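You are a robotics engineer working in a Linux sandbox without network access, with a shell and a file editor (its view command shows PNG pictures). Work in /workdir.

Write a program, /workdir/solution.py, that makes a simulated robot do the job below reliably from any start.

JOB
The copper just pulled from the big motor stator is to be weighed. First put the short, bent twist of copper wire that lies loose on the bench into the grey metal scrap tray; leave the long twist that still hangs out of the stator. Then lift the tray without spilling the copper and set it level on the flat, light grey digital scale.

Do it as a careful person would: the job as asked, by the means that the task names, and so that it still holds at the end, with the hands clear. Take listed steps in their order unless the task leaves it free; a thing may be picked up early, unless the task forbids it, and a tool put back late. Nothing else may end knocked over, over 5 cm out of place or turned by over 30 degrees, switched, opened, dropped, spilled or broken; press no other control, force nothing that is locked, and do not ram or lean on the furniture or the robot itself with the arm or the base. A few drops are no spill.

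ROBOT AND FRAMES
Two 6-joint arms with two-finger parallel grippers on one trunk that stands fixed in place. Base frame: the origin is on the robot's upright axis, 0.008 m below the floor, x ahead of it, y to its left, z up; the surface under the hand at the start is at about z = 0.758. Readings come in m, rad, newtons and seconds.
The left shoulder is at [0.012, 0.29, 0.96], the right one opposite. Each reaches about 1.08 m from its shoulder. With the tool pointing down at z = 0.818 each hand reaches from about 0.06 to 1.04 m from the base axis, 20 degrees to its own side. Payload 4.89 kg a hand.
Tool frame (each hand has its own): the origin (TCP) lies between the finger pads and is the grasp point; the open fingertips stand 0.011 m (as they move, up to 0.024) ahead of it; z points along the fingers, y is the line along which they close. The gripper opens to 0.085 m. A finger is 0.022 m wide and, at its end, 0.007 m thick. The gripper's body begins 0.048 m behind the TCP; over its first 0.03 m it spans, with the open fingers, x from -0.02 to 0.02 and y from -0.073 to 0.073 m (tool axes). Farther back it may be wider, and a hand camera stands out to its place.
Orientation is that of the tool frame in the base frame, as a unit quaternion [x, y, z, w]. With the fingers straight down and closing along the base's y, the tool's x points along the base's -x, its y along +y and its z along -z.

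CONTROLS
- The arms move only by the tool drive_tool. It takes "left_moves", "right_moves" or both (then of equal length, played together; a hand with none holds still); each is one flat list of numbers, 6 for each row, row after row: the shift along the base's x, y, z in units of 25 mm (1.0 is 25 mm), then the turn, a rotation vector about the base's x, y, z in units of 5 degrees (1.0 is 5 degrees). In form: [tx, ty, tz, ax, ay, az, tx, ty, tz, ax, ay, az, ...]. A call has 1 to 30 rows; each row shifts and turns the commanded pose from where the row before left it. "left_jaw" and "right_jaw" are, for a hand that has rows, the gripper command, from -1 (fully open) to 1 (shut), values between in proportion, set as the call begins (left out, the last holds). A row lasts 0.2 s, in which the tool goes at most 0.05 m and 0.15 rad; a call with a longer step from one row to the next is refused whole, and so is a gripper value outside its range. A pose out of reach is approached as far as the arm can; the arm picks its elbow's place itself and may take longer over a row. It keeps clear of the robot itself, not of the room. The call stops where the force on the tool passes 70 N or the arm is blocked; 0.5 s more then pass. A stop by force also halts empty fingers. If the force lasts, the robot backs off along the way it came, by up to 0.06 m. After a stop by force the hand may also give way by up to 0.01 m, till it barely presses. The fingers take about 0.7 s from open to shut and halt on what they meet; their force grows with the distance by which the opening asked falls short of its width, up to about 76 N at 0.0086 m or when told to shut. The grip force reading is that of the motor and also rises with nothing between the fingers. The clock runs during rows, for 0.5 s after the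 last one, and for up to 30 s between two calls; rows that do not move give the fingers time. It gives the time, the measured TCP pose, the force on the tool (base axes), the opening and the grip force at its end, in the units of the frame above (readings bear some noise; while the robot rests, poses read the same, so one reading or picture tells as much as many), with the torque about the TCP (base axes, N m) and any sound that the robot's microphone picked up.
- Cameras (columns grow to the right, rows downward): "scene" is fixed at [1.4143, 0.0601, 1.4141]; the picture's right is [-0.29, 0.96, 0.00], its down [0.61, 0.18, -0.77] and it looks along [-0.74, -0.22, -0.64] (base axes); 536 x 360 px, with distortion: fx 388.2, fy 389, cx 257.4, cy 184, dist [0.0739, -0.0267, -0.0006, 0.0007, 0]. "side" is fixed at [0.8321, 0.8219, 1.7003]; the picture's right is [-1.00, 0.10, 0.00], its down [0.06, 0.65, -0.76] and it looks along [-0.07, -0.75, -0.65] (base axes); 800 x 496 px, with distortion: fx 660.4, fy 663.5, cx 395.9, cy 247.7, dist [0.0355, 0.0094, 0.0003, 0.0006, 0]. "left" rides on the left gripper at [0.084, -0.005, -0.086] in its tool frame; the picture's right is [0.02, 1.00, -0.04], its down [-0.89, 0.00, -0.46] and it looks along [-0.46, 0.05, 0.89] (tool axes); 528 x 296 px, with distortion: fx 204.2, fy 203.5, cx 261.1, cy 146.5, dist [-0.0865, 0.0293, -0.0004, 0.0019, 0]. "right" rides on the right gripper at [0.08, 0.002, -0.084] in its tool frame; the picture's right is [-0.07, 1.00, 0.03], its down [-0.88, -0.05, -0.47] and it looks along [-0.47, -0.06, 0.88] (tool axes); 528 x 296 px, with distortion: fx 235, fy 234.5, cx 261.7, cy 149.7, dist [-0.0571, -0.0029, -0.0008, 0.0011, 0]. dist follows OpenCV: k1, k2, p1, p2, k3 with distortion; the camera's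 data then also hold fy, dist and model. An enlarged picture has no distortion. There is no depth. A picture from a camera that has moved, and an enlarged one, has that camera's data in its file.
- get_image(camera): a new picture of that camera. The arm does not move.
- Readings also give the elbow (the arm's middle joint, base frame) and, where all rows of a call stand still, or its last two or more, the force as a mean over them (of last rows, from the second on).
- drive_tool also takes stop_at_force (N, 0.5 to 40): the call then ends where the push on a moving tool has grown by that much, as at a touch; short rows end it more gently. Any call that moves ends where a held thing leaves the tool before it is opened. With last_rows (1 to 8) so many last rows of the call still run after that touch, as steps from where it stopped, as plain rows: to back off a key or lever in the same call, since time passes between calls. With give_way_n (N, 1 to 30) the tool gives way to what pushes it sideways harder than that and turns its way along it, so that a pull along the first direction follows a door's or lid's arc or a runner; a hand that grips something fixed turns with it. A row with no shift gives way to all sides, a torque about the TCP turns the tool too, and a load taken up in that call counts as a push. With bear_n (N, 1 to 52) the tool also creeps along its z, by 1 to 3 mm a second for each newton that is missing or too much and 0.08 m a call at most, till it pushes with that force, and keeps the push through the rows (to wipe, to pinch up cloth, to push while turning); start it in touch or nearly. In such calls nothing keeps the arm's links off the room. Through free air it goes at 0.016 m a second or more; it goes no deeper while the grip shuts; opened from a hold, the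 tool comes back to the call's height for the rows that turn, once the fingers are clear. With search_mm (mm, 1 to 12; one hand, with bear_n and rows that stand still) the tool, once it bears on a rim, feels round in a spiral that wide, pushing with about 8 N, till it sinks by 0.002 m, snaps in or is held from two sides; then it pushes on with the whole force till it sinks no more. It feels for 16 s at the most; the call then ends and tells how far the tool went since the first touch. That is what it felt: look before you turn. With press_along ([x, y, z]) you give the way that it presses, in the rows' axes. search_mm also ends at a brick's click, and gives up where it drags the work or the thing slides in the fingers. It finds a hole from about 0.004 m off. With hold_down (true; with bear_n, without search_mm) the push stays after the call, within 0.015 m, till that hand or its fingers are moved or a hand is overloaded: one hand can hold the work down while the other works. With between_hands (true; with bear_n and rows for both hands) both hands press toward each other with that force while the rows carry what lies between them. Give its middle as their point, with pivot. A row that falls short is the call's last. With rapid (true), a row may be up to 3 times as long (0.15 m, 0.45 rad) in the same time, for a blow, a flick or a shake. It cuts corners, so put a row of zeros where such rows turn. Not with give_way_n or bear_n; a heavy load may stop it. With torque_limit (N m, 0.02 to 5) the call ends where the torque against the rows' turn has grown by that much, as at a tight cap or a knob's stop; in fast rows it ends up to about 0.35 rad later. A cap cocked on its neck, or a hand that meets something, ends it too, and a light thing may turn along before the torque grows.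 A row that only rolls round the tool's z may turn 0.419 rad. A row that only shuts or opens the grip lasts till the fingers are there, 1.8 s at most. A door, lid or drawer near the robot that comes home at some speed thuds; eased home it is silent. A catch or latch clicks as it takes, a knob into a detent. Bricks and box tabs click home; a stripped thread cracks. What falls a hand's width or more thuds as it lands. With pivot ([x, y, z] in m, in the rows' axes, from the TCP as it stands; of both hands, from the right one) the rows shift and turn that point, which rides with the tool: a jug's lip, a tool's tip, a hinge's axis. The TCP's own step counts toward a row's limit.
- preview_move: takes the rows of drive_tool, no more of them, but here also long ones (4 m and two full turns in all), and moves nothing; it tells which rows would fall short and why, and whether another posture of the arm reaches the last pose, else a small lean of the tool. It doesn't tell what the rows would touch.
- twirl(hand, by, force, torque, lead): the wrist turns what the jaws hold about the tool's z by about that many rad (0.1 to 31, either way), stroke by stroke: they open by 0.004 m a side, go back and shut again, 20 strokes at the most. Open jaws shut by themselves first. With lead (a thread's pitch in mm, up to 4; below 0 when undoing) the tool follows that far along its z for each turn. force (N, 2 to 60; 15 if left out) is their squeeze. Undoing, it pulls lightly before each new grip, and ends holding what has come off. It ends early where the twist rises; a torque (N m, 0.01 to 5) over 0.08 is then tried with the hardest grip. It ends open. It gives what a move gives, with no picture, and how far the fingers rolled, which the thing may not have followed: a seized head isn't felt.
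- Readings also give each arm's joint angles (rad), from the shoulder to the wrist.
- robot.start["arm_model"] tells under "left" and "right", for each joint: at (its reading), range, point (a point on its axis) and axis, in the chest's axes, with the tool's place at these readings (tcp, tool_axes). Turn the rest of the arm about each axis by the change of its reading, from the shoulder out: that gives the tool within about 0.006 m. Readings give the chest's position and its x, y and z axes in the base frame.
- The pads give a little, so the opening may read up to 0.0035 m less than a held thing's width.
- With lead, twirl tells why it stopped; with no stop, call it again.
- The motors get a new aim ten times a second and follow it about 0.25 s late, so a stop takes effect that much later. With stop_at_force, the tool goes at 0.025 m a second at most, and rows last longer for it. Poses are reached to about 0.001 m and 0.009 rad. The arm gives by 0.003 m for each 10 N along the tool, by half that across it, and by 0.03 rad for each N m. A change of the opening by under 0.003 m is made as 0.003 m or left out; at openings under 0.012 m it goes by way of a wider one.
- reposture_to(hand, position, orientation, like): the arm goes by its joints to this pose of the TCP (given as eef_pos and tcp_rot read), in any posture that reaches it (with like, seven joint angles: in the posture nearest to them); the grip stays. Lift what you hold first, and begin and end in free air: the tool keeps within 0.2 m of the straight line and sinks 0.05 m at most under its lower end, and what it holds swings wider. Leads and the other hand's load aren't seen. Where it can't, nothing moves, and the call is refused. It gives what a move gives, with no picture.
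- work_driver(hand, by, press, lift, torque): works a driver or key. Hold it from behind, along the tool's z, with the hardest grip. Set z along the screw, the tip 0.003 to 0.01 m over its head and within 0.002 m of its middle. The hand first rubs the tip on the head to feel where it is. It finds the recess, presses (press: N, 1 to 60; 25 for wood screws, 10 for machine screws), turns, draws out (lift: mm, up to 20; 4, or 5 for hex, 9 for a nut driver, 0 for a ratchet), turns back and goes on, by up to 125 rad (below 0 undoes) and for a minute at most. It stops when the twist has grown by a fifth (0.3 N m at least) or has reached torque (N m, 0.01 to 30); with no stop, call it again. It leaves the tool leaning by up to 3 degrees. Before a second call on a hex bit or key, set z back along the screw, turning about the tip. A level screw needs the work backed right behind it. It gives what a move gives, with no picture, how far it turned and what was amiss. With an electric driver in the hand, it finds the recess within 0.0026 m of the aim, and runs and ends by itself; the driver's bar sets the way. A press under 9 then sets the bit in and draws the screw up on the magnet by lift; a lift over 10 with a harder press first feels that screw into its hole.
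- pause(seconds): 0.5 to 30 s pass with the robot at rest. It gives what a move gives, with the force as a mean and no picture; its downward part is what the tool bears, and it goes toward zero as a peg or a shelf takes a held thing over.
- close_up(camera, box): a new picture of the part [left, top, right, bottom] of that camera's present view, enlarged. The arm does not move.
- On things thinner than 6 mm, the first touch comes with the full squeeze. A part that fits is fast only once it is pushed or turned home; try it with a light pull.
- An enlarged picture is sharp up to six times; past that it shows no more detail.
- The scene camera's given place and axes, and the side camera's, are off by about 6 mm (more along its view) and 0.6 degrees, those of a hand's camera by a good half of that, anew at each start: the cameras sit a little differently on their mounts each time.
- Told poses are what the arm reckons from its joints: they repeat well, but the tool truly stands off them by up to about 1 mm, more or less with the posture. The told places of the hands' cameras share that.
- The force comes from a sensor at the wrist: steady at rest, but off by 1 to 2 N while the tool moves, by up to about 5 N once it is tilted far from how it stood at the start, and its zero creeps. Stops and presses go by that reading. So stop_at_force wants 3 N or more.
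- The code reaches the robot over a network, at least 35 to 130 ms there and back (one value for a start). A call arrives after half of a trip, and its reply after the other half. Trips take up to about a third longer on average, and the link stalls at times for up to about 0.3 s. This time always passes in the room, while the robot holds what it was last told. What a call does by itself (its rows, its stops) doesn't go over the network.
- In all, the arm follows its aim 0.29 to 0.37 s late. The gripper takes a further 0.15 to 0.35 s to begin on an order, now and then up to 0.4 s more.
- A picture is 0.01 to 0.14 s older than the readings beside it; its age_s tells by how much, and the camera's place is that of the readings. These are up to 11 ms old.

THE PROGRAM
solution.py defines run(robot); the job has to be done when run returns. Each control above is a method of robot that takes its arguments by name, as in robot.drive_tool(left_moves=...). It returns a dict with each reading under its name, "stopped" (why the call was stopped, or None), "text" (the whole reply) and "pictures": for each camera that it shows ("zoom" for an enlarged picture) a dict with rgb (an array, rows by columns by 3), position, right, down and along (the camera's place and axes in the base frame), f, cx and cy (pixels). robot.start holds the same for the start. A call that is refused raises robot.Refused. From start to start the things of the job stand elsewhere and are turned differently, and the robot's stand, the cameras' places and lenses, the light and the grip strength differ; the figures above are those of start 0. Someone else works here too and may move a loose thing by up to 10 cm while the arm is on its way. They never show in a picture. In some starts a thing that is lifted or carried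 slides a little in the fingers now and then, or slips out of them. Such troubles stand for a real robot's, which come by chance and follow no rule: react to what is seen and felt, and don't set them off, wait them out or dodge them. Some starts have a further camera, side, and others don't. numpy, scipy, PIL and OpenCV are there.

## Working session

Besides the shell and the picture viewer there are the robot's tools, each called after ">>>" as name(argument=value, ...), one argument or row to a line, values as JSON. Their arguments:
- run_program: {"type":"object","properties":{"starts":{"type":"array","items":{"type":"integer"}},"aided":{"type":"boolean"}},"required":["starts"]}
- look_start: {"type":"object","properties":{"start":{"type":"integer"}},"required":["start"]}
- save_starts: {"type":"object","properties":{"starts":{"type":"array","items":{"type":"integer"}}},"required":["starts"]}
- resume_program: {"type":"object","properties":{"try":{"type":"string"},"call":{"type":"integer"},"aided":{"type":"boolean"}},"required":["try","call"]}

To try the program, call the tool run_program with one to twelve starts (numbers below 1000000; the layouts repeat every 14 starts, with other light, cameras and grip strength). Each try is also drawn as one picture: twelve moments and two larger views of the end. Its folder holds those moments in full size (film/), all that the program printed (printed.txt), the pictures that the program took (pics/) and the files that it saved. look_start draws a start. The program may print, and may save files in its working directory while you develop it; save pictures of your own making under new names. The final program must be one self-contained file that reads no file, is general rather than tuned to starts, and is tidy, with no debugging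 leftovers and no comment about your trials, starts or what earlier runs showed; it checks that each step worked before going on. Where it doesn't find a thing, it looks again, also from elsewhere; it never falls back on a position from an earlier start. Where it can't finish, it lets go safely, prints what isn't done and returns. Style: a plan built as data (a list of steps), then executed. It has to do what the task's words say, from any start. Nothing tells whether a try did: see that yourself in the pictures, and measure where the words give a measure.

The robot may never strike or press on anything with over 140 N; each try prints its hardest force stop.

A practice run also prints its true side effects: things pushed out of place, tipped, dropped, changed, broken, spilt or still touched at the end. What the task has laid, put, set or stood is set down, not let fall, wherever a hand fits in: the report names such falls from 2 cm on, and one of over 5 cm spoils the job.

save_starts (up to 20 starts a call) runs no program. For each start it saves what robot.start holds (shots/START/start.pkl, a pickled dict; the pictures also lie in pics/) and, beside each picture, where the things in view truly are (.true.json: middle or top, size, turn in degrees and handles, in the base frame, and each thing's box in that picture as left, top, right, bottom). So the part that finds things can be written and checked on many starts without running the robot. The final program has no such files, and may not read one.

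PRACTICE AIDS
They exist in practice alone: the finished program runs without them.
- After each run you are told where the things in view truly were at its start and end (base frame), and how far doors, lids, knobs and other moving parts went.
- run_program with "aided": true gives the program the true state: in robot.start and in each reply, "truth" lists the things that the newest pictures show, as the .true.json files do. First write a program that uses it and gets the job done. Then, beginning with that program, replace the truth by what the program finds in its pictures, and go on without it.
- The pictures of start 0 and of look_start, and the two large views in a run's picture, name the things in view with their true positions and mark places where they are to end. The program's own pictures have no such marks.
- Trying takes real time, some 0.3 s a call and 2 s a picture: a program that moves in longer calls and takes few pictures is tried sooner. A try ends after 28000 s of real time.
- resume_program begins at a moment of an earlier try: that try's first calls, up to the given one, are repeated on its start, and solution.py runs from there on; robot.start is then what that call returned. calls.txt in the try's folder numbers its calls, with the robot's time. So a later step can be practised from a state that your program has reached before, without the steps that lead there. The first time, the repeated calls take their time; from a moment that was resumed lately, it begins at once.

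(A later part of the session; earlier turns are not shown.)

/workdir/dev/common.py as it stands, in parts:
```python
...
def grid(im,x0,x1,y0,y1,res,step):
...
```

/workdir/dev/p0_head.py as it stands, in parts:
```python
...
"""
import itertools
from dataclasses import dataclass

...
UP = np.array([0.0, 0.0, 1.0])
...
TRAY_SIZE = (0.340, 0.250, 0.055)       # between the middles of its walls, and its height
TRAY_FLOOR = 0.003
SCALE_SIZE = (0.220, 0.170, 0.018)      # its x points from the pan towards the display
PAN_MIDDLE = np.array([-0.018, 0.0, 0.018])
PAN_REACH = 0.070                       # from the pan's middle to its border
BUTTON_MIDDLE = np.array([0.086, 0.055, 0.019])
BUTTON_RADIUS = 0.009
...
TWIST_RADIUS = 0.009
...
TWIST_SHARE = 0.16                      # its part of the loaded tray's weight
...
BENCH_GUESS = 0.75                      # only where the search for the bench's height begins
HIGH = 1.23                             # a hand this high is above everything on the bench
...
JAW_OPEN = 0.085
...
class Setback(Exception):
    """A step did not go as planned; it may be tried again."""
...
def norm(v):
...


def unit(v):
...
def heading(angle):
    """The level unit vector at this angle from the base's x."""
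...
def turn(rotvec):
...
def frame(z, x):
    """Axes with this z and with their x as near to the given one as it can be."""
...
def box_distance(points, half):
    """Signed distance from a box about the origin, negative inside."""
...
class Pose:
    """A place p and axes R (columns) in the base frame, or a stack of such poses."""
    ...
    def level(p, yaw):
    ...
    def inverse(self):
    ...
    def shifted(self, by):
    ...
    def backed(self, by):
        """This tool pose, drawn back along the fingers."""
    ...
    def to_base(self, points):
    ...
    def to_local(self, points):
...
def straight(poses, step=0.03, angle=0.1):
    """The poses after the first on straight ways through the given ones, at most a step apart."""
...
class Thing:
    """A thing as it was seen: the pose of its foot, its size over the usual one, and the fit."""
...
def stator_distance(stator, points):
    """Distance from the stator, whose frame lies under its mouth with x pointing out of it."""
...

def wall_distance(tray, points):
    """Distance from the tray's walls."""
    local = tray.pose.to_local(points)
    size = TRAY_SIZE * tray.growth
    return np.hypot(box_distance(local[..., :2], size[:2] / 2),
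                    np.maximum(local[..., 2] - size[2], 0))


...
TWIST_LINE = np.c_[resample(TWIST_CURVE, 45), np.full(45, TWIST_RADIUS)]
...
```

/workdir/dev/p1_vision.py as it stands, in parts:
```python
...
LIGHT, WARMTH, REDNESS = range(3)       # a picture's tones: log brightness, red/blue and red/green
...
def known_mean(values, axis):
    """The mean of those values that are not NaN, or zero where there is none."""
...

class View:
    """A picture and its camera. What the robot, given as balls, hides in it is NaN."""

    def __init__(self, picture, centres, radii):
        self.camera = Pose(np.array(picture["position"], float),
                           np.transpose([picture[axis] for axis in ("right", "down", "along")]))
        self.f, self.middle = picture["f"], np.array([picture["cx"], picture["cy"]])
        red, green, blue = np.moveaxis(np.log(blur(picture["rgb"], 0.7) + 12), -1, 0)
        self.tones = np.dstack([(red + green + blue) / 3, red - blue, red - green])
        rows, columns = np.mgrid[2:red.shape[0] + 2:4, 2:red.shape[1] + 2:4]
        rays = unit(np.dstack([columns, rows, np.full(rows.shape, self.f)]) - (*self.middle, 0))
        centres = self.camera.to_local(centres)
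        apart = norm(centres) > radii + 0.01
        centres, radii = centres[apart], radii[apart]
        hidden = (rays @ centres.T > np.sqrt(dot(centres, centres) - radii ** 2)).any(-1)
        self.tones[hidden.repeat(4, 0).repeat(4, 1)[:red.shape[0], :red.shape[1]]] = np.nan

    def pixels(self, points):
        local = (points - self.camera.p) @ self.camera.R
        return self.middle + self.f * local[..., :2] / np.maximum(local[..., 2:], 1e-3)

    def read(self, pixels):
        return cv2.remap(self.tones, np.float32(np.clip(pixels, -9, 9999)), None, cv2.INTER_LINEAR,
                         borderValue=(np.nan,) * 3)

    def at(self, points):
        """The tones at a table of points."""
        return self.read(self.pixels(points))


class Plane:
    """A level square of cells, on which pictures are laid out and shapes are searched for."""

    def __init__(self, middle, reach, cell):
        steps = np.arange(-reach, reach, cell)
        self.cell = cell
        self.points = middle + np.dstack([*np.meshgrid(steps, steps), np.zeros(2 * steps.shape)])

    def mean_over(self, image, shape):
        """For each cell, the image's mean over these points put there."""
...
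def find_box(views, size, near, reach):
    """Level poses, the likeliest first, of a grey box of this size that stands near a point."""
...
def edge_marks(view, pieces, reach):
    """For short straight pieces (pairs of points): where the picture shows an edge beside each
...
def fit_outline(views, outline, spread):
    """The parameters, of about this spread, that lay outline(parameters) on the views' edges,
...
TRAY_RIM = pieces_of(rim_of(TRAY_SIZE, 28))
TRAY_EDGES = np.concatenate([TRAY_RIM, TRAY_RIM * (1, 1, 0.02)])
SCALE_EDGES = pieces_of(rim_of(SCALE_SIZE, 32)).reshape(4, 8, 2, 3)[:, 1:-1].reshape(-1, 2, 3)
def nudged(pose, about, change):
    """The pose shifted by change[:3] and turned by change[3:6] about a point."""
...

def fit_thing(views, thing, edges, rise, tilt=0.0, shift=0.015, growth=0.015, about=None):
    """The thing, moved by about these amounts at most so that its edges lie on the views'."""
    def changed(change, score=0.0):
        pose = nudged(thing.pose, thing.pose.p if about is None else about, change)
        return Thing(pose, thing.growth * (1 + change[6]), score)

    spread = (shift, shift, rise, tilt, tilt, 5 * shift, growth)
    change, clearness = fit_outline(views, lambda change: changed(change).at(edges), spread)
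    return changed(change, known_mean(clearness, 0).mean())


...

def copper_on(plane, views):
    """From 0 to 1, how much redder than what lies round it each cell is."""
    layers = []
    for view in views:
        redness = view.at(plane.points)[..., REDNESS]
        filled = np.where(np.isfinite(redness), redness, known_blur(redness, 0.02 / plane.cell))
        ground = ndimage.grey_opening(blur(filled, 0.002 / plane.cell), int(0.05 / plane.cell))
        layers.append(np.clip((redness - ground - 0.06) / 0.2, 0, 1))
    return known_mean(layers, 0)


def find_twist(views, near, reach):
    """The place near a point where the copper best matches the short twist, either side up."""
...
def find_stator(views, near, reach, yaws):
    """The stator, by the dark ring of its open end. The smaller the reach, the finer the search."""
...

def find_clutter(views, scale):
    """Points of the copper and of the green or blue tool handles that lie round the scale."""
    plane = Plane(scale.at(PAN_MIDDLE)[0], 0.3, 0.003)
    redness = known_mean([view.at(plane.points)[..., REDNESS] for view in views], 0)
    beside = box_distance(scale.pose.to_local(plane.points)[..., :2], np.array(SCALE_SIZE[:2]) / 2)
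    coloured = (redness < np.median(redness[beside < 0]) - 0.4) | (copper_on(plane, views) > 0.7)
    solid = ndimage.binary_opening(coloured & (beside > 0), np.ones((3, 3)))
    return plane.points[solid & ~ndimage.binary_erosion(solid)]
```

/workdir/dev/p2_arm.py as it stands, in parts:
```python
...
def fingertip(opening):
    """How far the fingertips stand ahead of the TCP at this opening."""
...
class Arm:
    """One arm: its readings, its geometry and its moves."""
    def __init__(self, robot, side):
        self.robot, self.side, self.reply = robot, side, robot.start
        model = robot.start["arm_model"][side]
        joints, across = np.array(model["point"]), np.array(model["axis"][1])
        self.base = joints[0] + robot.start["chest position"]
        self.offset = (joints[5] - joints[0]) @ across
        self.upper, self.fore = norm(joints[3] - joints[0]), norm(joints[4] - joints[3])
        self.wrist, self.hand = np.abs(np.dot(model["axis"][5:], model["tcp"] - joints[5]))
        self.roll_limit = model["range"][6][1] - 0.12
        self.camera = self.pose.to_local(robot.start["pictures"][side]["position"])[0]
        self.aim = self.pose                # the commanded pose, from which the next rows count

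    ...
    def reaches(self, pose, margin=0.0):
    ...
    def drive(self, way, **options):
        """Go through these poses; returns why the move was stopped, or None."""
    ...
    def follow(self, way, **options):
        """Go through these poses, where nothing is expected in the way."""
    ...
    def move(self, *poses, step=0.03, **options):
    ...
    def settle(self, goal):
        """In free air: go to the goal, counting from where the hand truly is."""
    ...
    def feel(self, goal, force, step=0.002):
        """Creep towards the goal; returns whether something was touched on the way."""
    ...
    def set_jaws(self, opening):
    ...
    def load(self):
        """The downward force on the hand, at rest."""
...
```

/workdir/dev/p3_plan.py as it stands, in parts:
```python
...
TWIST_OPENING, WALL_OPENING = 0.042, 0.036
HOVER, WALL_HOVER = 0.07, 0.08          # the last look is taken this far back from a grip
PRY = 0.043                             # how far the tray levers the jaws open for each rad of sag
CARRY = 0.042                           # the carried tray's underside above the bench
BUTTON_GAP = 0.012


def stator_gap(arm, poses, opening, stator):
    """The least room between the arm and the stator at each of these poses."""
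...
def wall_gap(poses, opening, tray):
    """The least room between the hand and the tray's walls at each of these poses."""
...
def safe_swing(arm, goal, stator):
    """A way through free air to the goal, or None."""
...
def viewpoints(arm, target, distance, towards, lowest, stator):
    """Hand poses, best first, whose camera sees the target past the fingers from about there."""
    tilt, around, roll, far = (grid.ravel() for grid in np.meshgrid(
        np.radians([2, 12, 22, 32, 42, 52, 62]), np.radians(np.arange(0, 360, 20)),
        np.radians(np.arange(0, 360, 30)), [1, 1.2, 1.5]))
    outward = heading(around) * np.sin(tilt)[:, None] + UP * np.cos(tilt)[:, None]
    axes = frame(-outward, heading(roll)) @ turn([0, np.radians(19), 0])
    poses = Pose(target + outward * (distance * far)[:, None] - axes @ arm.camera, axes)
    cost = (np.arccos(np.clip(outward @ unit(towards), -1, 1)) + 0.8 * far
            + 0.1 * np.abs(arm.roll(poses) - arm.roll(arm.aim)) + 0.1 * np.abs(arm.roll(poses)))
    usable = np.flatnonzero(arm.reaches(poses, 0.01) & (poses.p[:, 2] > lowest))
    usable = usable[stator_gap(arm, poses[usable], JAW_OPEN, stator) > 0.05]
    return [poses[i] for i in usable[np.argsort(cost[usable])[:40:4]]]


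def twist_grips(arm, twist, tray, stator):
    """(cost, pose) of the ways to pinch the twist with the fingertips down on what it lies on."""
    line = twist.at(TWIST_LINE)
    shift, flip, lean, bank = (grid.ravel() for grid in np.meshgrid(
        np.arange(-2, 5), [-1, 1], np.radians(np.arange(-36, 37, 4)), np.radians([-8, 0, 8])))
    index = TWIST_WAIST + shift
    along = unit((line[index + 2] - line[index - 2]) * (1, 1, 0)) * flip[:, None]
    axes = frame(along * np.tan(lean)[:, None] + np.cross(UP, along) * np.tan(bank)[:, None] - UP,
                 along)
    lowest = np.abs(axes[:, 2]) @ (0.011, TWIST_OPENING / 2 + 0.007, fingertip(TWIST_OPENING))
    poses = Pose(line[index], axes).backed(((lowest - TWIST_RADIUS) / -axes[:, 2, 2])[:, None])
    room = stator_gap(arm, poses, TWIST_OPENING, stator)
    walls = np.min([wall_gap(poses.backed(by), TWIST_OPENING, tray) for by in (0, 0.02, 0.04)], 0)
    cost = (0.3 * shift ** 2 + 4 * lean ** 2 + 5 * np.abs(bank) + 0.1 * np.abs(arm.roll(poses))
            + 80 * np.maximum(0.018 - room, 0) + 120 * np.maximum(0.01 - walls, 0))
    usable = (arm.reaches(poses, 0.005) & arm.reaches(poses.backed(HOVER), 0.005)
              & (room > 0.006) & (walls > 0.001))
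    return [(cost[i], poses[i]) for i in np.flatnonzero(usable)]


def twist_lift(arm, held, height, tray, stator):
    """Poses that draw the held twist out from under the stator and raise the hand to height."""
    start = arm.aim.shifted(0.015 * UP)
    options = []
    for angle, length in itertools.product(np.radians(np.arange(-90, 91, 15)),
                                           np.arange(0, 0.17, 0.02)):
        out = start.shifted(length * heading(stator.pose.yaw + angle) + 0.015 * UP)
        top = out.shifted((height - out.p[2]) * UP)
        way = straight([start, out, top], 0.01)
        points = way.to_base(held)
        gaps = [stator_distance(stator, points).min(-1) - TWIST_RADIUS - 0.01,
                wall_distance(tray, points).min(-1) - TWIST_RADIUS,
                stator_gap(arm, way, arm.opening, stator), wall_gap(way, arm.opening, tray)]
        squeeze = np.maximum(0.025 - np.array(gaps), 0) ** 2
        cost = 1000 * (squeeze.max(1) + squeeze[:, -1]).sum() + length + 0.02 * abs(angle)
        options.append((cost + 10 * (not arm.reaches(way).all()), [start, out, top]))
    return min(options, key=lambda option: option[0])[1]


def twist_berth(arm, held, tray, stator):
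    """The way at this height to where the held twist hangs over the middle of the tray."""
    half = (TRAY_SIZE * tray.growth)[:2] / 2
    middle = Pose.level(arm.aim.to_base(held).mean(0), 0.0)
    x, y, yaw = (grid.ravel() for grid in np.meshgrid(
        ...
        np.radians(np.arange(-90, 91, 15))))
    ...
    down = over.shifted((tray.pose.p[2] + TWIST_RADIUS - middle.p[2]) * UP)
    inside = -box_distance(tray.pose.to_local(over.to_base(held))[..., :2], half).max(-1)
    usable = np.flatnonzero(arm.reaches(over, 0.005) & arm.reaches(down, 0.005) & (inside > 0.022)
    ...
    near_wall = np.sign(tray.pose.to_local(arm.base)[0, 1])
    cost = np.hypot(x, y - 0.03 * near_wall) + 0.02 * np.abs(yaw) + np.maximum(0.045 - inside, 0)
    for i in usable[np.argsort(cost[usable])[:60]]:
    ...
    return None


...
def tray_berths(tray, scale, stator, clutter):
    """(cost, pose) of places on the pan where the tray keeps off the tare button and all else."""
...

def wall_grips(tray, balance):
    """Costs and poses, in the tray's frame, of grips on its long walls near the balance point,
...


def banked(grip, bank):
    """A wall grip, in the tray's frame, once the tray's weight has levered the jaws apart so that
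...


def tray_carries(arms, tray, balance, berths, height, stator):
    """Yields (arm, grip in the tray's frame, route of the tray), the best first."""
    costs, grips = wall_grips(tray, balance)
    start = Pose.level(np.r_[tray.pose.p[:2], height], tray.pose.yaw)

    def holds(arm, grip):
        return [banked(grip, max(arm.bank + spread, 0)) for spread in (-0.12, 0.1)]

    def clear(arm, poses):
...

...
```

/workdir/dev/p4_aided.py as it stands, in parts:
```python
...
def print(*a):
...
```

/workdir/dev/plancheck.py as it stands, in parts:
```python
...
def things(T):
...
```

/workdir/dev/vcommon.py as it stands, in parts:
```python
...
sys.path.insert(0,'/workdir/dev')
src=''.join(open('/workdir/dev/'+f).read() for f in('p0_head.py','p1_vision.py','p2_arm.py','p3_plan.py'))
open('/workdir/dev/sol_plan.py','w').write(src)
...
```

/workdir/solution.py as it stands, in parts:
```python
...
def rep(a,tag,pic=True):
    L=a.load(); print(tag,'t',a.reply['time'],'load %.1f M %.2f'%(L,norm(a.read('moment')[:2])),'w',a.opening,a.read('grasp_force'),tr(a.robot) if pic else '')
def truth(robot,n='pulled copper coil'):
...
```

View /workdir/dev/a.png

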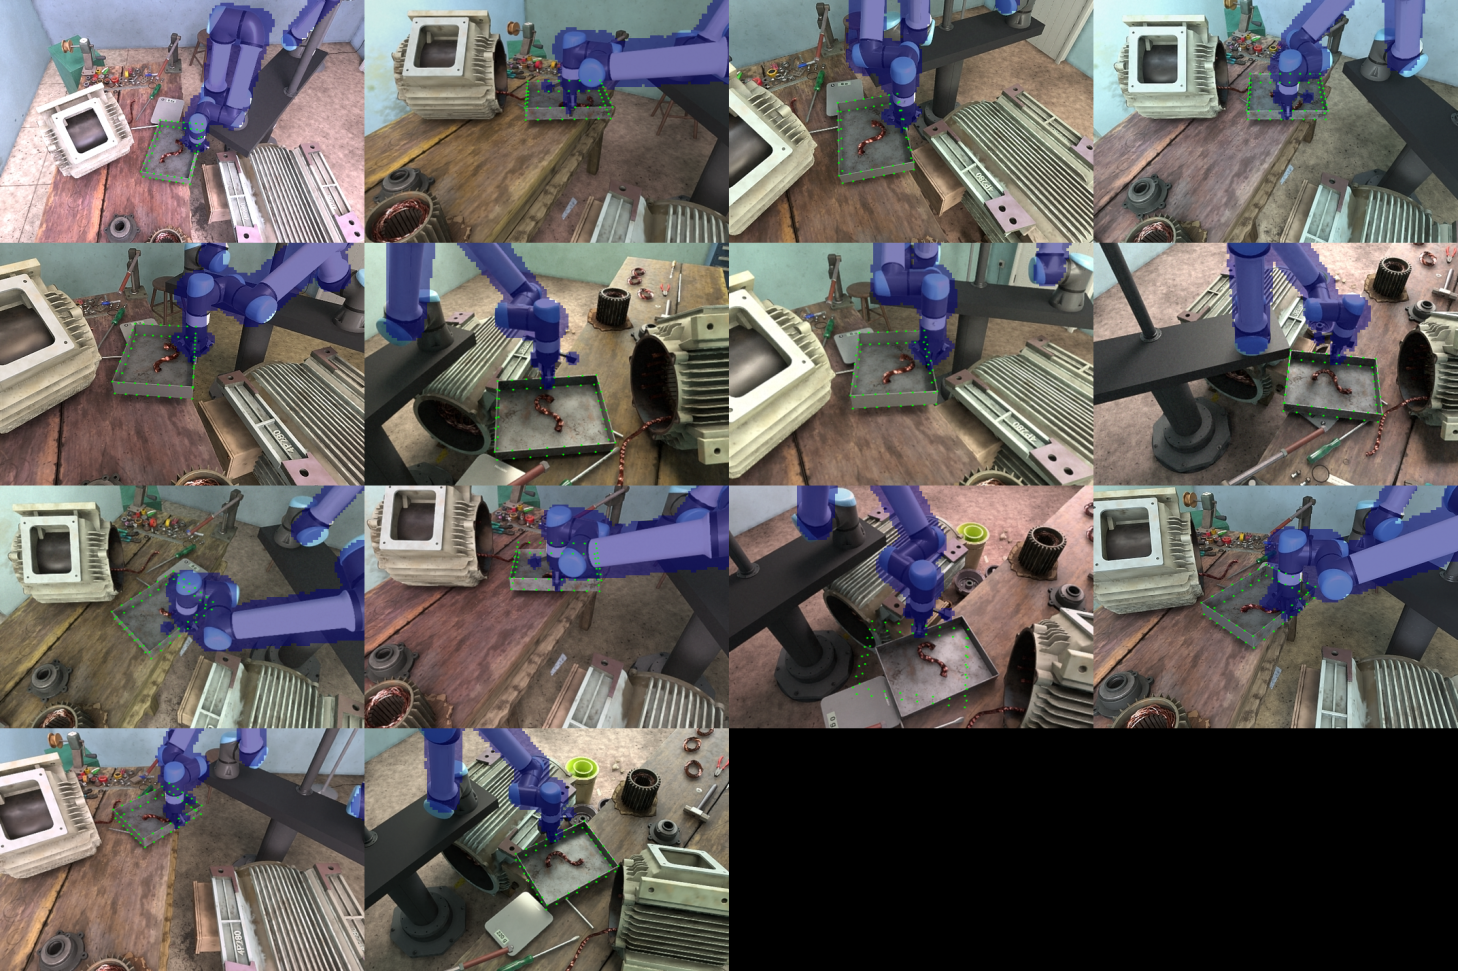

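```bash
cd /workdir/dev && python3 - <<'E'
s=open('p2_arm.py').read()
s=s.replace('''        self.camera = self.pose.to_local(robot.start["pictures"][side]["position"])[0]
''','''        self.camera = self.pose.inverse() @ camera_of(robot.start["pictures"][side])
''')
open('p2_arm.py','w').write(s)

s=open('p1_vision.py').read()
s=s.replace('''class View:''','''def camera_of(picture):
    return Pose(np.array(picture["position"], float),
                np.transpose([picture[axis] for axis in ("right", "down", "along")]))


class View:''')
s=s.replace('''        self.camera = Pose(np.array(picture["position"], float),
                           np.transpose([picture[axis] for axis in ("right", "down", "along")]))
''','''        self.camera = camera_of(picture)
''')
s=s.replace('''        return self.read(self.pixels(points))
''','''        return self.read(self.pixels(points))

    def behind(self, points):
        """This view without what a thing with these corners hides."""
        hull = cv2.convexHull(np.int32(np.clip(self.pixels(points), -9999, 9999).reshape(-1, 2)))
        hidden = cv2.fillConvexPoly(np.zeros(self.tones.shape[:2], np.uint8), hull, 1)
        view = copy.deepcopy(self)
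        view.tones[ndimage.binary_dilation(hidden, iterations=2)] = np.nan
        return view
''')
a=s.index('def fit_thing');b=s.index('def copper_on')
s=s[:a]+'''def fit_score(clearness):
    """From 0 to 1, how clear the edges are that should show; lower where few of them do."""
    return known_mean(clearness, 0).sum() / (np.isfinite(clearness).any(0).sum() + 2)


def edge_score(views, pieces):
    return fit_score(np.array([edge_marks(view, pieces, 0.005)[3] for view in views]))


def fit_thing(views, thing, edges, rise, tilt=0.0, shift=0.01, growth=0.0, about=None):
    """The thing, changed by about these amounts so that its edges lie on those in the views."""
    def changed(change, score=0.0):
        pose = nudged(thing.pose, thing.pose.p if about is None else about, change)
        return Thing(pose, thing.growth * (1 + change[6]), score)

    spread = (shift, shift, rise, tilt, tilt, 4 * shift, growth)
    change, clearness = fit_outline(views, lambda change: changed(change).at(edges), spread)
    return changed(change, fit_score(clearness))


def true_camera(view, pieces):
    """Where the camera of this view truly is, by edges whose places are known; or None."""
    def camera(change):
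        return nudged(view.camera, view.camera.p, change)

    change, clearness = fit_outline(
        [view], lambda change: (view.camera @ camera(change).inverse()).to_base(pieces),
        (0.006,) * 3 + (0.009,) * 3)
    return camera(change) if fit_score(clearness) > 0.5 and np.nansum(clearness) > 15 else None


def button_darkness(views, scale):
    """How much darker than its surroundings the place of the scale's tare button looks."""
    rings = heading(np.linspace(0, 2 * np.pi, 24)) * np.array([[[0.005]], [[0.016]]])
    light = np.array([view.at(scale.at(BUTTON_MIDDLE + rings))[..., LIGHT] for view in views])
    return np.median(known_mean(light[:, 1] - light[:, 0], 0))


def facing_right(views, scale):
    """The scale, turned round if the views show its tare button at the other end."""
    turned = Thing(scale.pose @ Pose.level((0, 0, 0), np.pi), scale.growth, scale.score)
    return turned if button_darkness(views, turned) > button_darkness(views, scale) + 0.05 else scale


'''+s[b:]
a=s.index('def find_clutter')
s=s[:a]+'''def copper_in(views, tray):
    """Points, one for each 9 square mm, of the copper that shows inside the tray."""
    plane = Plane(tray.pose.p + (TRAY_FLOOR + TWIST_RADIUS) * UP, 0.25, 0.003)
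    return plane.points[(copper_on(plane, views) > 0.7) & (footprint_distance(tray, TRAY_SIZE, plane.points) < 0)]


def find_clutter(views, scale):
    """Points of what lies round the scale and is much redder or greener than the bench."""
    plane = Plane(scale.at(PAN_MIDDLE)[0], 0.3, 0.003)
    beside = footprint_distance(scale, SCALE_SIZE, plane.points)
    coloured = np.zeros(beside.shape, bool)
    for view in views:
        redness = view.at(plane.points)[..., REDNESS]
        known = redness[np.isfinite(redness) & (beside < 0.08)]
        if len(known):
            grey, wood = np.percentile(known, (15, 80))
            coloured |= (redness < grey - 0.4) | (redness > wood + 0.25)
    solid = ndimage.binary_opening(coloured & (beside > 0), np.ones((3, 3)))
    return plane.points[solid & ~ndimage.binary_erosion(solid)]


'''
open('p1_vision.py','w').write(s)

s=open('p0_head.py').read()
s=s.replace("import itertools\n","import copy\nimport itertools\n")
s=s.replace('''def wall_distance(tray, points):
    """Distance from the tray's walls."""
    local = tray.pose.to_local(points)
    size = TRAY_SIZE * tray.growth
    return np.hypot(box_distance(local[..., :2], size[:2] / 2),
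                    np.maximum(local[..., 2] - size[2], 0))
''','''def footprint_distance(thing, size, points):
    """Distance, seen from above, from a box of this size; negative inside it."""
    return box_distance(thing.pose.to_local(points)[..., :2], (size * thing.growth)[:2] / 2)


def wall_distance(tray, points):
    """Distance from the tray's walls."""
    above = np.maximum(tray.pose.to_local(points)[..., 2] - TRAY_SIZE[2], 0)
    return np.hypot(footprint_distance(tray, TRAY_SIZE, points), above)
''')
open('p0_head.py','w').write(s)

s=open('p3_plan.py').read()
s=s.replace('''CARRY = 0.042 ''','''MOST_BANK = 0.75                        # how far the weakest grip has to lean to hold it level
CARRY = 0.042 ''')
s=s.replace("BUTTON_GAP = 0.012\n","BUTTON_GAP = 0.012\nGAZE = turn([0, np.radians(19), 0])     # turns the tool so that its camera looks past the fingers\n")
s=s.replace("@ turn([0, np.radians(19), 0])\n    poses","@ GAZE\n    poses").replace("axes @ arm.camera,","axes @ arm.camera.p,")
s=s.replace('''def twist_grips(arm, twist, tray, stator):
    """(cost, pose) of the ways to pinch the twist with the fingertips down on what it lies on."""
''','''def lookouts(arm, target):
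    """Poses, best first, high up on the arm's own side, from which its camera sees the target."""
    place = np.array([0.42, 0.85 * arm.base[1], HIGH])
    sight = unit(target - place - 0.08 * UP)
    share, roll = (grid.ravel() for grid in np.meshgrid(
        np.linspace(0, 1, 6), np.radians(np.arange(0, 360, 20))))
    axes = frame(np.outer(share, sight) - np.outer(1 - share, UP), heading(roll)) @ GAZE
    poses = Pose(np.tile(place, (len(axes), 1)), axes)
    seen = sight @ (axes @ GAZE.T)
    cost = 3 * np.abs(seen[:, 0]) + seen[:, 1] ** 2 + 0.2 * np.abs(arm.roll(poses)) - 0.5 * poses.tilt
    usable = np.flatnonzero(arm.reaches(poses, 0.02))
    return [poses[i] for i in usable[np.argsort(cost[usable])[:20:4]]]


def twist_grips(arm, twist, tray, stator, missed):
    """(cost, arm, point of its line, pose) of the ways to pinch the twist with the fingertips
    down on the bench. Points where it was missed before cost more."""
''')
s=s.replace("np.arange(-2, 5), [-1, 1]","np.arange(-10, 14), [-1, 1]")
s=s.replace('''    cost = (0.3 * shift ** 2 + 4 * lean ** 2''','''    cost = (0.4 * np.abs(shift) + 4 * lean ** 2''')
s=s.replace('''120 * np.maximum(0.01 - walls, 0))
''','''120 * np.maximum(0.01 - walls, 0)
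            + sum(np.exp(-((index - point) / 5) ** 2) * 1.5 for point in missed))
''')
s=s.replace("np.maximum(0.018 - room, 0)","np.maximum(0.024 - room, 0)")
s=s.replace("return [(cost[i], poses[i]) for i in np.flatnonzero(usable)]","return [(cost[i], arm, index[i], poses[i]) for i in np.flatnonzero(usable)]")
a=s.index('def twist_lift');b=s.index('def twist_berth')
s=s[:a]+'''def twist_lift(arm, held, height, tray, stator):
    """Poses that draw the held twist out from under the stator and raise the hand to height."""
    start = arm.aim.shifted(0.012 * UP)
    options = []
    for angle, low, high in itertools.product(np.radians(np.arange(-90, 91, 30)),
                                              np.arange(0, 0.11, 0.02), np.arange(0, 0.13, 0.04)):
        away = heading(stator.pose.yaw + angle)
        out = start.shifted(low * away + 0.02 * UP)
        top = out.shifted(high * away + (height - out.p[2]) * UP)
        way = straight([start, out, top], 0.01)
        points = way.to_base(held)
        gaps = [stator_distance(stator, points).min(-1) - TWIST_RADIUS,
                wall_distance(tray, points).min(-1) - TWIST_RADIUS,
                stator_gap(arm, way, arm.opening, stator), wall_gap(way, arm.opening, tray)]
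        squeeze = np.maximum(np.linspace(0.02, 0.04, len(way.p)) - np.array(gaps), 0) ** 2
        cost = 1000 * (squeeze.max(1) + squeeze[:, -1]).sum() + 2 * low + 0.3 * high
        options.append((cost + 10 * (not arm.reaches(way).all()), [start, out, top]))
    return min(options, key=lambda option: option[0])[1]


'''+s[b:]
s=s.replace('''    half = (TRAY_SIZE * tray.growth)[:2] / 2
    middle = Pose''','''    middle = Pose''')
s=s.replace("-box_distance(tray.pose.to_local(over.to_base(held))[..., :2], half).max(-1)","-footprint_distance(tray, TRAY_SIZE, over.to_base(held)).max(-1)")
s=s.replace("y - 0.03 * near_wall) + 0.02 * np.abs(yaw) + np.maximum(0.045 - inside, 0)","y - 0.02 * near_wall) + 0.02 * np.abs(yaw) + 3 * np.maximum(0.06 - inside, 0)")
a=s.index('def wall_grips');b=s.index('def banked')
s=s[:a]+'''def wall_grips(tray, copper):
    """Costs and poses, in the tray's frame, of grips on its long walls near the balance point,
    with the inner fingertip down on its floor, beside the copper."""
    copper = tray.pose.to_local(copper)
    wall, flip, shift, lean = (grid.ravel() for grid in np.meshgrid(
        [-1, 1], [-1, 1], np.arange(-0.04, 0.041, 0.01), np.radians(np.arange(-30, 31, 6))))
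    along = np.outer(flip, (1.0, 0, 0))
    tips = np.c_[TWIST_SHARE * copper[:, 0].mean() + shift, wall * TRAY_SIZE[1] * tray.growth[1] / 2,
                 TRAY_FLOOR + 0.011 * np.abs(np.sin(lean))]
    poses = Pose(tips, frame(along * np.tan(lean)[:, None] - UP, along)).backed(fingertip(0))
    blocked = box_distance((copper - tips[:, None])[..., :2], (0.014, 0.022)).min(1) < 0
    usable = wall_gap(tray.pose @ poses, WALL_OPENING, tray) > 0.007
    return (0.8 * np.abs(shift) + 0.1 * lean ** 2 + 0.03 * blocked)[usable], poses[usable]


'''+s[b:]
s=s.replace('''def tray_carries(arms, tray, balance, berths, height, stator):
    """Yields (arm, grip in the tray's frame, route of the tray), the best first."""
    costs, grips = wall_grips(tray, balance)
''','''def tray_carries(arms, tray, copper, berths, height, stator, bank):
    """Yields (arm, grip in the tray's frame, route of the tray), the best first. The hand is free
    to lean by this bank on the way."""
    costs, grips = wall_grips(tray, copper)
''')
s=s.replace('''    def holds(arm, grip):
        return [banked(grip, max(arm.bank + spread, 0)) for spread in (-0.12, 0.1)]
''','''    def holds(grip):
        return [banked(grip, share * bank) for share in (0, 0.5, 1)]
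''').replace("holds(arm, ","holds(")
open('p3_plan.py','w').write(s)
E
cat > p4_job.py <<'E'
# ---------------------------------------------------------------- the job

ASIDES = np.array([(0, 0, 0), (0.4, 0.3, 0), (-0.4, 0.3, 0), (0, -0.5, 0)])   # for further looks


def require(condition, complaint):
    if not condition:
        raise Setback(complaint)


class Job:
    """What is known so far, and the steps that PLAN names. Each step checks its own outcome."""

    def __init__(self, robot):
        self.robot = robot
        self.arms = {side: Arm(robot, side) for side in ("left", "right")}
        self.lenses = {name: self.view(picture) for name, picture in robot.start["pictures"].items()}
        scene = self.lenses["scene"].camera
        self.middle = scene.backed((scene.p[2] - BENCH_GUESS) / scene.R[2, 2]).p    # of the work
        self.bench = BENCH_GUESS
        self.arm = min(self.arms.values(), key=lambda arm: norm(arm.base - self.middle))
        self.tray = self.scale = self.stator = self.twist = None
        self.copper = self.clutter = None   # points inside the tray, and round the scale
        self.missed = []                    # points of the twist's line where it was tried
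        self.watchers = {}                  # the true poses of the cameras that stand still
        self.tray_moved = False
        self.rest = None                    # while a thing is held: the hand's height at its grip
        self.hold = self.route = None       # the hand in the tray's frame, and the tray's way
        self.empty = self.weight = 0.0      # the load read with an empty hand, and the tray's

    # ------------------------------------------------------------ looking

    def view(self, picture):
        balls = [arm.balls(arm.pose, arm.opening) for arm in self.arms.values()]
        return View(picture, *map(np.concatenate, zip(*balls)))

    def picture(self, name, points=None):
        """A new view from this camera, enlarged on these points if any are given."""
        lens = self.lenses[name]
        size = np.array(lens.tones.shape[1::-1])
        low, span = np.zeros(2), size
        if points is not None:
            if name in self.arms:
                lens.camera = self.arms[name].pose @ self.arms[name].camera
            pixels = np.clip(lens.pixels(points).reshape(-1, 2), 0, size)
            span = size * np.clip(np.max(1.35 * np.ptp(pixels, 0) / size), 0.2, 1)
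            low = np.clip((pixels.min(0) + pixels.max(0) - span) / 2, 0, size - span)
        reply = self.robot.close_up(camera=name, box=np.r_[low, low + span].astype(int).tolist())
        return self.view(reply["pictures"]["zoom"])

    def go(self, arm, goals):
        """Take a hand through free air to the first of these poses that it can get to."""
        way = next(filter(None, (safe_swing(arm, goal, self.stator) for goal in goals)), None)
        require(way is not None, f"the {arm.side} hand has no free way")
        arm.follow(way)

    def look(self, target, distance, towards, lowest):
        """A view of the target from the working hand, which stays at least this high."""
        self.go(self.arm, viewpoints(self.arm, target, distance, towards, lowest, self.stator))
        if self.arm.opening < JAW_OPEN - 0.005:
            self.arm.set_jaws(JAW_OPEN)
        return self.picture(self.arm.side)

    def looks(self, target, distance, towards=UP, lowest=None):
        """Yields a view of the target and then, if more are asked for, views from elsewhere."""
        for aside in ASIDES:
            yield self.look(target, distance * (1 + 0.5 * norm(aside)), unit(towards) + aside,
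                            lowest or self.bench + 0.2)

    def on_bench(self, point):
        return np.r_[point[:2], self.bench]

    def work_with(self, arm):
        """Make this the working arm, and send the other to its lookout."""
        if arm is not self.arm:
            self.go(self.arm, lookouts(self.arm, self.middle))
            self.arm = arm
            self.watchers.pop(arm.side, None)

    def post_watchers(self):
        """Find the true poses of the other cameras, by the tray and the scale as measured."""
        pieces = np.concatenate([self.tray.at(TRAY_EDGES), self.scale.at(SCALE_EDGES)])
        for name in self.lenses.keys() - self.watchers.keys() - {self.arm.side}:
            camera = true_camera(self.picture(name, pieces), pieces)
            if camera is not None:
                self.watchers[name] = camera

    def watch(self, points):
        """Views of these points from the watching cameras."""
        views = [self.picture(name, points) for name in self.watchers]
        for view, camera in zip(views, self.watchers.values()):
            view.camera = camera
        return views

    # ------------------------------------------------------------ finding things

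    def raise_hands(self):
        for arm in self.arms.values():
            arm.drive(straight([arm.aim, arm.aim.shifted((HIGH - arm.aim.p[2]) * UP)], 0.045))
            arm.aim = arm.pose
        for arm in self.arms.values():
            self.go(arm, lookouts(arm, self.middle))

    def survey(self):
        views = [self.picture(name) for name in self.lenses if name != self.arm.side]
        towards = UP + 0.5 * unit(self.arm.base - self.middle)
        for view in self.looks(self.middle, 0.65, towards, HIGH):
            views.append(view)
            tray = find_box(views, TRAY_SIZE, self.middle, 0.6)[0]
            scale = max(find_box(views, SCALE_SIZE, self.middle, 0.6), key=lambda found:
                        found.score - (footprint_distance(tray, TRAY_SIZE, found.pose.p)[0] < 0))
            if min(tray.score, scale.score) > 0.5:
                self.tray, self.scale, self.middle = tray, scale, (tray.pose.p + scale.pose.p) / 2
                return
        raise Setback("the tray and the scale are not both to be seen")

    def locate_stator(self):
        towards = UP + unit(self.arm.base - self.middle)
        for view in self.looks(self.middle + 0.1 * UP, 0.6, towards, HIGH):
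            stator = find_stator([view], self.middle, 0.5, np.radians(np.arange(0, 360, 10)))
            views = [view] + [
                self.look(stator.pose.p + 0.14 * UP, 0.58, 1.2 * UP + heading(stator.pose.yaw + side), HIGH)
                for side in (-0.7, 0.7)]
            for reach, swing in ((0.15, 0.8), (0.03, 0.15)):
                yaws = stator.pose.yaw + np.linspace(-swing, swing, 21)
                stator = find_stator(views, stator.pose.p, reach, yaws)
            if stator.score > 0.35:
                self.stator = stator
                return
        raise Setback("the stator's open end is not to be seen")

    def measure_tray(self):
        """Find the tray from above, and the copper in it."""
        for view in self.looks(self.tray.pose.p, 0.45):
            near = self.on_bench(self.tray.pose.p)
            if self.tray_moved:
                views = [view] + self.watch(self.tray.at(1.3 * TRAY_EDGES))
                found = find_box(views, TRAY_SIZE, near + 0.01 * UP, 0.15)[0]
                found.growth = self.tray.growth
                tray = fit_thing(views, found, TRAY_EDGES, rise=0.008, tilt=0.04, shift=0.005)
            else:
                found = find_box([view], TRAY_SIZE, near, 0.15)[0]
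                tray = fit_thing([view], found, TRAY_RIM, rise=0.002, growth=0.01)
            if edge_score([view], tray.at(TRAY_RIM)) > 0.55:
                self.tray, self.copper = tray, copper_in([view], tray)
                return
        raise Setback("the tray is not to be seen")

    def measure_scale(self):
        """Find the scale from above, and what lies round it. The tray may cover some of it."""
        for view in self.looks(self.scale.pose.p, 0.42):
            views = [view.behind(self.tray.at(TRAY_EDGES))]
            near = self.on_bench(self.scale.pose.p)
            options = [fit_thing(views, found, SCALE_EDGES, rise=0.001, growth=0.005)
                       for found in find_box(views, SCALE_SIZE, near, 0.15) if found.score > 0.5]
            options = [facing_right(views, option) for option in options if option.score > 0.7]
            options = [option for option in options if button_darkness(views, option) > 0.1]
            if options:
                self.scale, self.clutter = options[0], find_clutter(views, options[0])
                return
            covered = footprint_distance(self.tray, TRAY_SIZE, self.scale.pose.p)[0] < 0.06
            if covered and self.clutter is not None:
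                return
        raise Setback("the scale is not to be seen")

    def twist_is_in(self):
        return len(self.copper) > 180

    def locate_twist(self):
        if self.twist_is_in():
            return
        front = self.stator.pose.R[:, 0]
        near = self.twist.pose.p if self.twist else (self.stator.pose.p + self.middle) / 2
        for view in self.looks(self.on_bench(near), 0.4, UP + 0.45 * front):
            twist = find_twist([view], self.on_bench(near), 0.35)
            if twist.score > 0.55:
                self.twist = twist
                return
        raise Setback("the loose twist is not to be seen")

    # ------------------------------------------------------------ the twist

    def hover_over_twist(self):
        """Bring a hand over the twist till a close look confirms its place; returns the grip."""
        for _ in range(4):
            grips = [grip for arm in self.arms.values()
                     for grip in twist_grips(arm, self.twist, self.tray, self.stator, self.missed)]
            require(grips, "no hand can get at the twist")
            _, arm, point, grip = min(grips, key=lambda grip: grip[0] + (grip[1] is not self.arm))
            self.work_with(arm)
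            self.go(arm, [grip.backed(HOVER)])
            arm.set_jaws(TWIST_OPENING)
            twist = find_twist([self.picture(arm.side)], self.twist.pose.p, 0.1)
            require(twist.score > 0.5, "the twist is no longer under the hand")
            change = twist.pose @ self.twist.pose.inverse()
            moved = norm(twist.at(TWIST_LINE) - self.twist.at(TWIST_LINE)).max()
            self.twist = twist
            if moved < 0.012:
                self.missed.append(point)
                return change @ grip
        raise Setback("the twist does not stay where it was seen")

    def check_twist_held(self):
        require(0.011 < self.arm.opening < 0.028 and self.arm.read("grasp_force") > 4,
                "the twist is not between the fingers")

    def grip_twist(self):
        grip, arm = self.hover_over_twist(), self.arm
        arm.settle(grip.backed(0.04))
        require(arm.feel(grip.backed(-0.016), 4), "the fingers did not meet the bench")
        early = arm.pose.p[2] - grip.p[2]
        require(early < 0.014, "the fingers met something above the bench")
        self.bench = min(self.bench + early, self.tray.pose.p[2] + 0.012)
        arm.move(arm.pose.shifted(0.0025 * UP))
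        self.rest = arm.aim.p[2]
        arm.set_jaws(0.0135)
        if arm.read("grasp_force") < 22:
            arm.set_jaws(0)
        self.check_twist_held()

    def carry_twist(self):
        arm = self.arm
        held = arm.pose.to_local(self.twist.at(TWIST_LINE))
        arm.move(*twist_lift(arm, held, self.bench + 0.175, self.tray, self.stator), step=0.012)
        self.check_twist_held()
        for _ in range(3):
            way = twist_berth(arm, held, self.tray, self.stator)
            require(way is not None, "the hand has no way to the tray")
            arm.follow(way)
            self.check_twist_held()
            views = [self.picture(name) for name in self.lenses]
            tray = find_box(views, TRAY_SIZE, self.on_bench(self.tray.pose.p), 0.15)[0]
            if tray.score < 0.45 or norm(tray.pose.p - self.tray.pose.p) < 0.03:
                return
            self.tray = tray
        raise Setback("the tray does not stay where it was seen")

    def lay_twist(self):
        self.arm.move(self.arm.aim.shifted(-0.05 * UP), step=0.015)
        self.check_twist_held()
        self.let_go()
        self.measure_tray()
        require(self.twist_is_in(), "the twist is not in the tray")

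    def let_go(self):
        """Set down what is held, open the fingers and raise the hand over the things."""
        arm = self.arm
        arm.load()
        arm.aim = arm.pose
        if self.rest is not None and arm.opening > 0.0015:
            arm.feel(arm.aim.shifted(min(self.rest - 0.005 - arm.aim.p[2], 0) * UP), 4, 0.004)
        self.rest = None
        if arm.aim.p[2] < self.bench + 0.13:
            if arm.read("grasp_force") > 2:
                arm.set_jaws(arm.opening + 0.02)
            away = heading(self.stator.pose.yaw)
            ways = [straight([arm.aim, arm.aim.shifted(0.05 * UP + lean * away),
                              arm.aim.shifted((self.bench + 0.16 - arm.aim.p[2]) * UP + out * away)], 0.012)
                    for lean, out in ((0, 0), (0, 0.04), (0.015, 0.07))]
            arm.drive(max(ways, key=lambda way: np.minimum(
                stator_gap(arm, way, arm.opening, self.stator), 0.03).sum() / len(way.p)))

    # ------------------------------------------------------------ the tray

    def grip_tray(self):
        require(self.twist_is_in(), "the twist is not in the tray")
        berths = tray_berths(self.tray, self.scale, self.stator, self.clutter)
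        carries = itertools.chain.from_iterable(
            tray_carries(self.arms.values(), self.tray, self.copper, berths, self.bench + CARRY,
                         self.stator, bank) for bank in (MOST_BANK, 0.1))
        arm, self.hold, self.route = next(carries, (None,) * 3)
        require(arm, "no hand can carry the tray to the scale")
        self.work_with(arm)
        self.post_watchers()
        grip = self.tray.pose @ self.hold
        self.go(arm, [grip.backed(WALL_HOVER)])
        arm.set_jaws(WALL_OPENING)
        self.see_tray(self.tray)
        arm.settle(grip.backed(0.065))
        require(not arm.feel(grip.backed(0.035), 6, 0.005), "the fingers met the tray's rim")
        arm.set_jaws(0.02)
        require(arm.feel(grip.backed(-0.012), 4, 0.0015), "the finger did not meet the tray's floor")
        early = arm.pose.p[2] - grip.p[2]
        require(early < 0.024, "the fingers do not get down the tray's wall")
        if early < 0.008:
            self.tray.pose = self.tray.pose.shifted(early * UP)
        arm.move(arm.pose.shifted(0.001 * UP))
        self.empty, self.rest = arm.load(), arm.aim.p[2] + self.bench - self.tray.pose.p[2]
        self.tray_moved = True
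        arm.set_jaws(0)
        arm.load()
        require(0.0015 < arm.opening < 0.008, "the tray's wall is not between the fingers")
        self.hold = self.tray.pose.inverse() @ arm.aim

    def see_tray(self, expected):
        """The tray as the watching cameras see it, which has to be near where it is expected."""
        views = self.watch(np.concatenate([expected.at(TRAY_EDGES), self.scale.at(SCALE_EDGES)]))
        if not views:
            return expected
        tray = fit_thing(views, expected, TRAY_EDGES, rise=0.007, tilt=0.03, shift=0.002,
                         about=self.arm.pose.p)
        require(tray.score > 0.36, "the tray is not where it should be")
        views = [view.behind(tray.at(TRAY_EDGES)) for view in views]
        if edge_score(views, self.scale.at(SCALE_EDGES)) < 0.4:
            scale = find_box(views, SCALE_SIZE, self.scale.pose.p, 0.12)[0]
            require(scale.score < 0.6 or norm(scale.pose.p - self.scale.pose.p) < 0.015,
                    "the scale has moved")
        return tray

    def follow_tray(self):
        """See how the tray sits in the hand now, so that the next move holds it level."""
        self.tray.pose = self.arm.aim @ self.hold.inverse()
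        self.tray = self.see_tray(self.tray)
        self.hold = self.tray.pose.inverse() @ self.arm.aim

    def lift_tray(self):
        """Lean the hand outward till the jaws no longer give way to the tray, then raise it."""
        arm, grip, shut = self.arm, self.hold, self.arm.opening
        low = self.tray.pose.shifted(0.006 * UP)
        arm.move(low @ grip, step=0.003)
        for bank in np.radians(np.arange(5, 51, 5)):
            before = arm.opening
            arm.move(*[low @ banked(grip, bank - less) for less in (0.044, 0)])
            if arm.opening - before < 0.0012:
                break
        self.hold = banked(grip, min(bank, 0.03 + 1.04 * (arm.opening - shut) / PRY))
        arm.move(low.shifted(0.01 * UP) @ self.hold, step=0.004)
        self.follow_tray()
        arm.move(self.route[0] @ self.hold, step=0.005)
        self.follow_tray()
        self.weight = arm.load() - self.empty
        require(self.weight > 5 and self.tray.at(TRAY_EDGES)[..., 2].min() > self.bench + 0.012,
                "the tray did not come off the bench")

    def carry_tray(self):
        arm = self.arm
        for first in range(0, len(self.route.p) - 1, 3):
            before = arm.opening
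            arm.move(*(self.route[first:first + 4] @ self.hold), step=0.01, stop_at_force=6)
            require(arm.load() - self.empty > 0.75 * self.weight and abs(arm.opening - before) < 0.005,
                    "the tray has slipped in the fingers")
            self.follow_tray()

    def set_tray_down(self):
        arm = self.arm
        arm.move(self.route[-1] @ self.hold, step=0.005)
        on_pan = arm.aim.shifted((SCALE_SIZE[2] - CARRY) * UP)
        require(arm.feel(on_pan.shifted(-0.014 * UP), 0.6 * self.weight, 0.0015),
                "the tray did not meet the scale")
        self.rest = None
        self.tray.pose = self.route[-1]
        self.let_go()

    def check_tray_on_scale(self):
        self.measure_tray()
        place = self.scale.pose.to_local(self.tray.pose.p)[0] - PAN_MIDDLE
        button = footprint_distance(self.tray, TRAY_SIZE, self.scale.at(BUTTON_MIDDLE))[0]
        require(self.twist_is_in(), "the twist is not in the tray")
        require(norm(place[:2]) < PAN_REACH and abs(place[2]) < 0.008, "the tray is not on the pan")
        require(self.tray.pose.tilt < np.radians(2.5), "the tray is not level")
        require(button > BUTTON_RADIUS, "the tray lies on the tare button")

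    def withdraw(self):
        self.go(self.arm, lookouts(self.arm, self.middle))


@dataclass
class Step:
    name: str
    action: Callable
    again_from: str = ""                # the step to go back to after a setback, if not this one
    needless: Callable = None           # tells whether the step can be left out
    tries: int = 4


PLAN = [
    Step("raise the hands", Job.raise_hands),
    Step("survey the bench", Job.survey, tries=2),
    Step("find the stator", Job.locate_stator, tries=2),
    Step("find the tray", Job.measure_tray, "survey the bench"),
    Step("find the loose twist", Job.locate_twist, "find the tray", Job.twist_is_in, tries=2),
    Step("grip the twist", Job.grip_twist, "find the tray", Job.twist_is_in, tries=7),
    Step("bring it over the tray", Job.carry_twist, "find the tray", Job.twist_is_in, tries=7),
    Step("lay it in the tray", Job.lay_twist, "find the tray", Job.twist_is_in),
    Step("find the scale", Job.measure_scale, "survey the bench", tries=2),
    Step("grip the tray's wall", Job.grip_tray, "find the tray", tries=6),
    Step("lift the tray level", Job.lift_tray, "find the tray", tries=8),
    Step("carry it over the scale", Job.carry_tray, "find the tray", tries=8),
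    Step("set it down", Job.set_tray_down, "find the tray"),
    Step("see it level on the scale", Job.check_tray_on_scale, "find the tray", tries=3),
    Step("take the hand away", Job.withdraw, tries=2),
]


def run(robot):
    job = Job(robot)
    names = [step.name for step in PLAN]
    setbacks = collections.Counter()
    number = 0
    while number < len(PLAN):
        step = PLAN[number]
        try:
            if not (step.needless and step.needless(job)):
                step.action(job)
            number += 1
        except (Setback, robot.Refused) as trouble:
            print(f"{step.name}: {trouble}")
            with contextlib.suppress(robot.Refused):
                job.let_go()
            setbacks[step.name] += 1
            if setbacks[step.name] >= step.tries:
                print("Not done:", "; ".join(names[number:]))
                return
            number = names.index(step.again_from or step.name)
    print("Done: the twist is in the tray, and the tray is level on the scale.")
E
sed -i 's/^import copy$/import collections\nimport contextlib\nimport copy/; s/^from dataclasses import dataclass$/from dataclasses import dataclass\nfrom typing import Callable/' p0_head.py
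cat > p5_dev.py <<'E'


# ------------------------------------------------ development logging only
import pickle,traceback
np.set_printoptions(precision=4,suppress=True,linewidth=200)
DATA=[];TRUTH={};STATE={'step':''}
def log(*a):
    with open('log.txt','a') as f: print(*a,file=f)
def _note(rep):
    for x in rep.get('truth',[]): TRUTH[x['name']+('#top' if 'top' in x else '')]=x
def _brief(r):
    if isinstance(r,Thing): return '%s y%.1f t%.1f g%.3f s%.2f'%(r.pose.p,np.degrees(r.pose.yaw),np.degrees(r.pose.tilt),r.growth[1],r.score)
    if isinstance(r,list): return ' ; '.join(_brief(x) for x in r[:2])
    if isinstance(r,Pose): return str(r.p)
    if isinstance(r,np.ndarray): return 'n=%d'%len(r)
    return str(r)
def _wrap(name):
    f=globals()[name]
    def g(*a,**k):
        r=f(*a,**k); extra=''
        if name=='fit_thing' and len(a[2])!=len(SCALE_EDGES) and 'copper scrap tray' in TRUTH:
            t=TRUTH['copper scrap tray']; extra=' ERR %s truetilt %s low %s'%(((r.at(np.array([0,0,.0275]))[0]-t['centre'])*1000).round(),t['tilt'],t['foot_top_z'][0])
        log('     ',name,_brief(r),extra); return r
    globals()[name]=g
for _n in 'find_box fit_thing find_twist find_stator true_camera edge_score copper_in find_clutter'.split(): _wrap(_n)
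class Spy:
    def __init__(s,r): s.r=r; s.start=r.start; s.Refused=r.Refused; _note(r.start); s.n=0; s.hand={}; s.see(r.start)
    def see(s,rep):
        s.t=rep['time']; s.hand={h:(np.array(rep[h+'_eef_pos']),Rotation.from_quat(rep[h+'_tcp_rot']).as_matrix(),rep[h+'_gripper_width']) for h in('left','right')}
    def close_up(s,**k):
        s.n+=1; r=s.r.close_up(**k); _note(r); DATA.append(dict(tag=STATE['step'],n=s.n,cam=k['camera'],pic=r['pictures']['zoom'],T=dict(TRUTH),hand=s.hand)); return r
    def preview_move(s,**k):
        s.n+=1; r=s.r.preview_move(**k)
        if 'fall short' in r['text']: log('   ',s.n,'PREVIEW',r['text'][:200])
        return r
    def pause(s,**k):
        s.n+=1; r=s.r.pause(**k); s.see(r); log('   ',s.n,'pause',r[s.h+'_wrist_force'],r[s.h+'_moment'],r[s.h+'_gripper_width'],r[s.h+'_grasp_force']); return r
    def drive_tool(s,**k):
        s.n+=1; r=s.r.drive_tool(**k); s.see(r); s.h=h='left' if 'left_moves' in k else 'right'
        log('   ',s.n,'t%.0f'%s.t,h,len(k[h+'_moves'])//6,{a:round(b,2) for a,b in k.items() if 'moves' not in a},r[h+'_eef_pos'],'lean%.0f'%np.degrees(np.arccos(-s.hand[h][1][2,2].clip(-1,1))),'w',r[h+'_gripper_width'],r[h+'_grasp_force'],r[h+'_wrist_force'],(r['stopped'] or '')[:90]); return r
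def _step(st):
    f=st.action
    def g(job):
        STATE['step']=st.name; STATE['job']=job; log('STEP',st.name)
        try: f(job)
        except Setback as e: log('SETBACK',st.name,e); raise
    st.action=g
for _s in PLAN:_step(_s)
_run=run
def run(robot):
    try: _run(Spy(robot))
    finally:
        j=STATE.get('job'); log('END bench',j.bench,'stator',_brief(j.stator),'scale',_brief(j.scale)); pickle.dump(DATA,open('data.pkl','wb'))
E
cat > mk.sh <<'E'
cd /workdir/dev; cat p0_head.py p1_vision.py p2_arm.py p3_plan.py p4_job.py > final.py
if [ "$1" = final ]; then cp final.py ../solution.py; else cat final.py p5_dev.py > ../solution.py; fi
cd ..; python3 -c "import solution"
E
sh mk.sh; wc -l final.py
```

```text
1310 final.py
```

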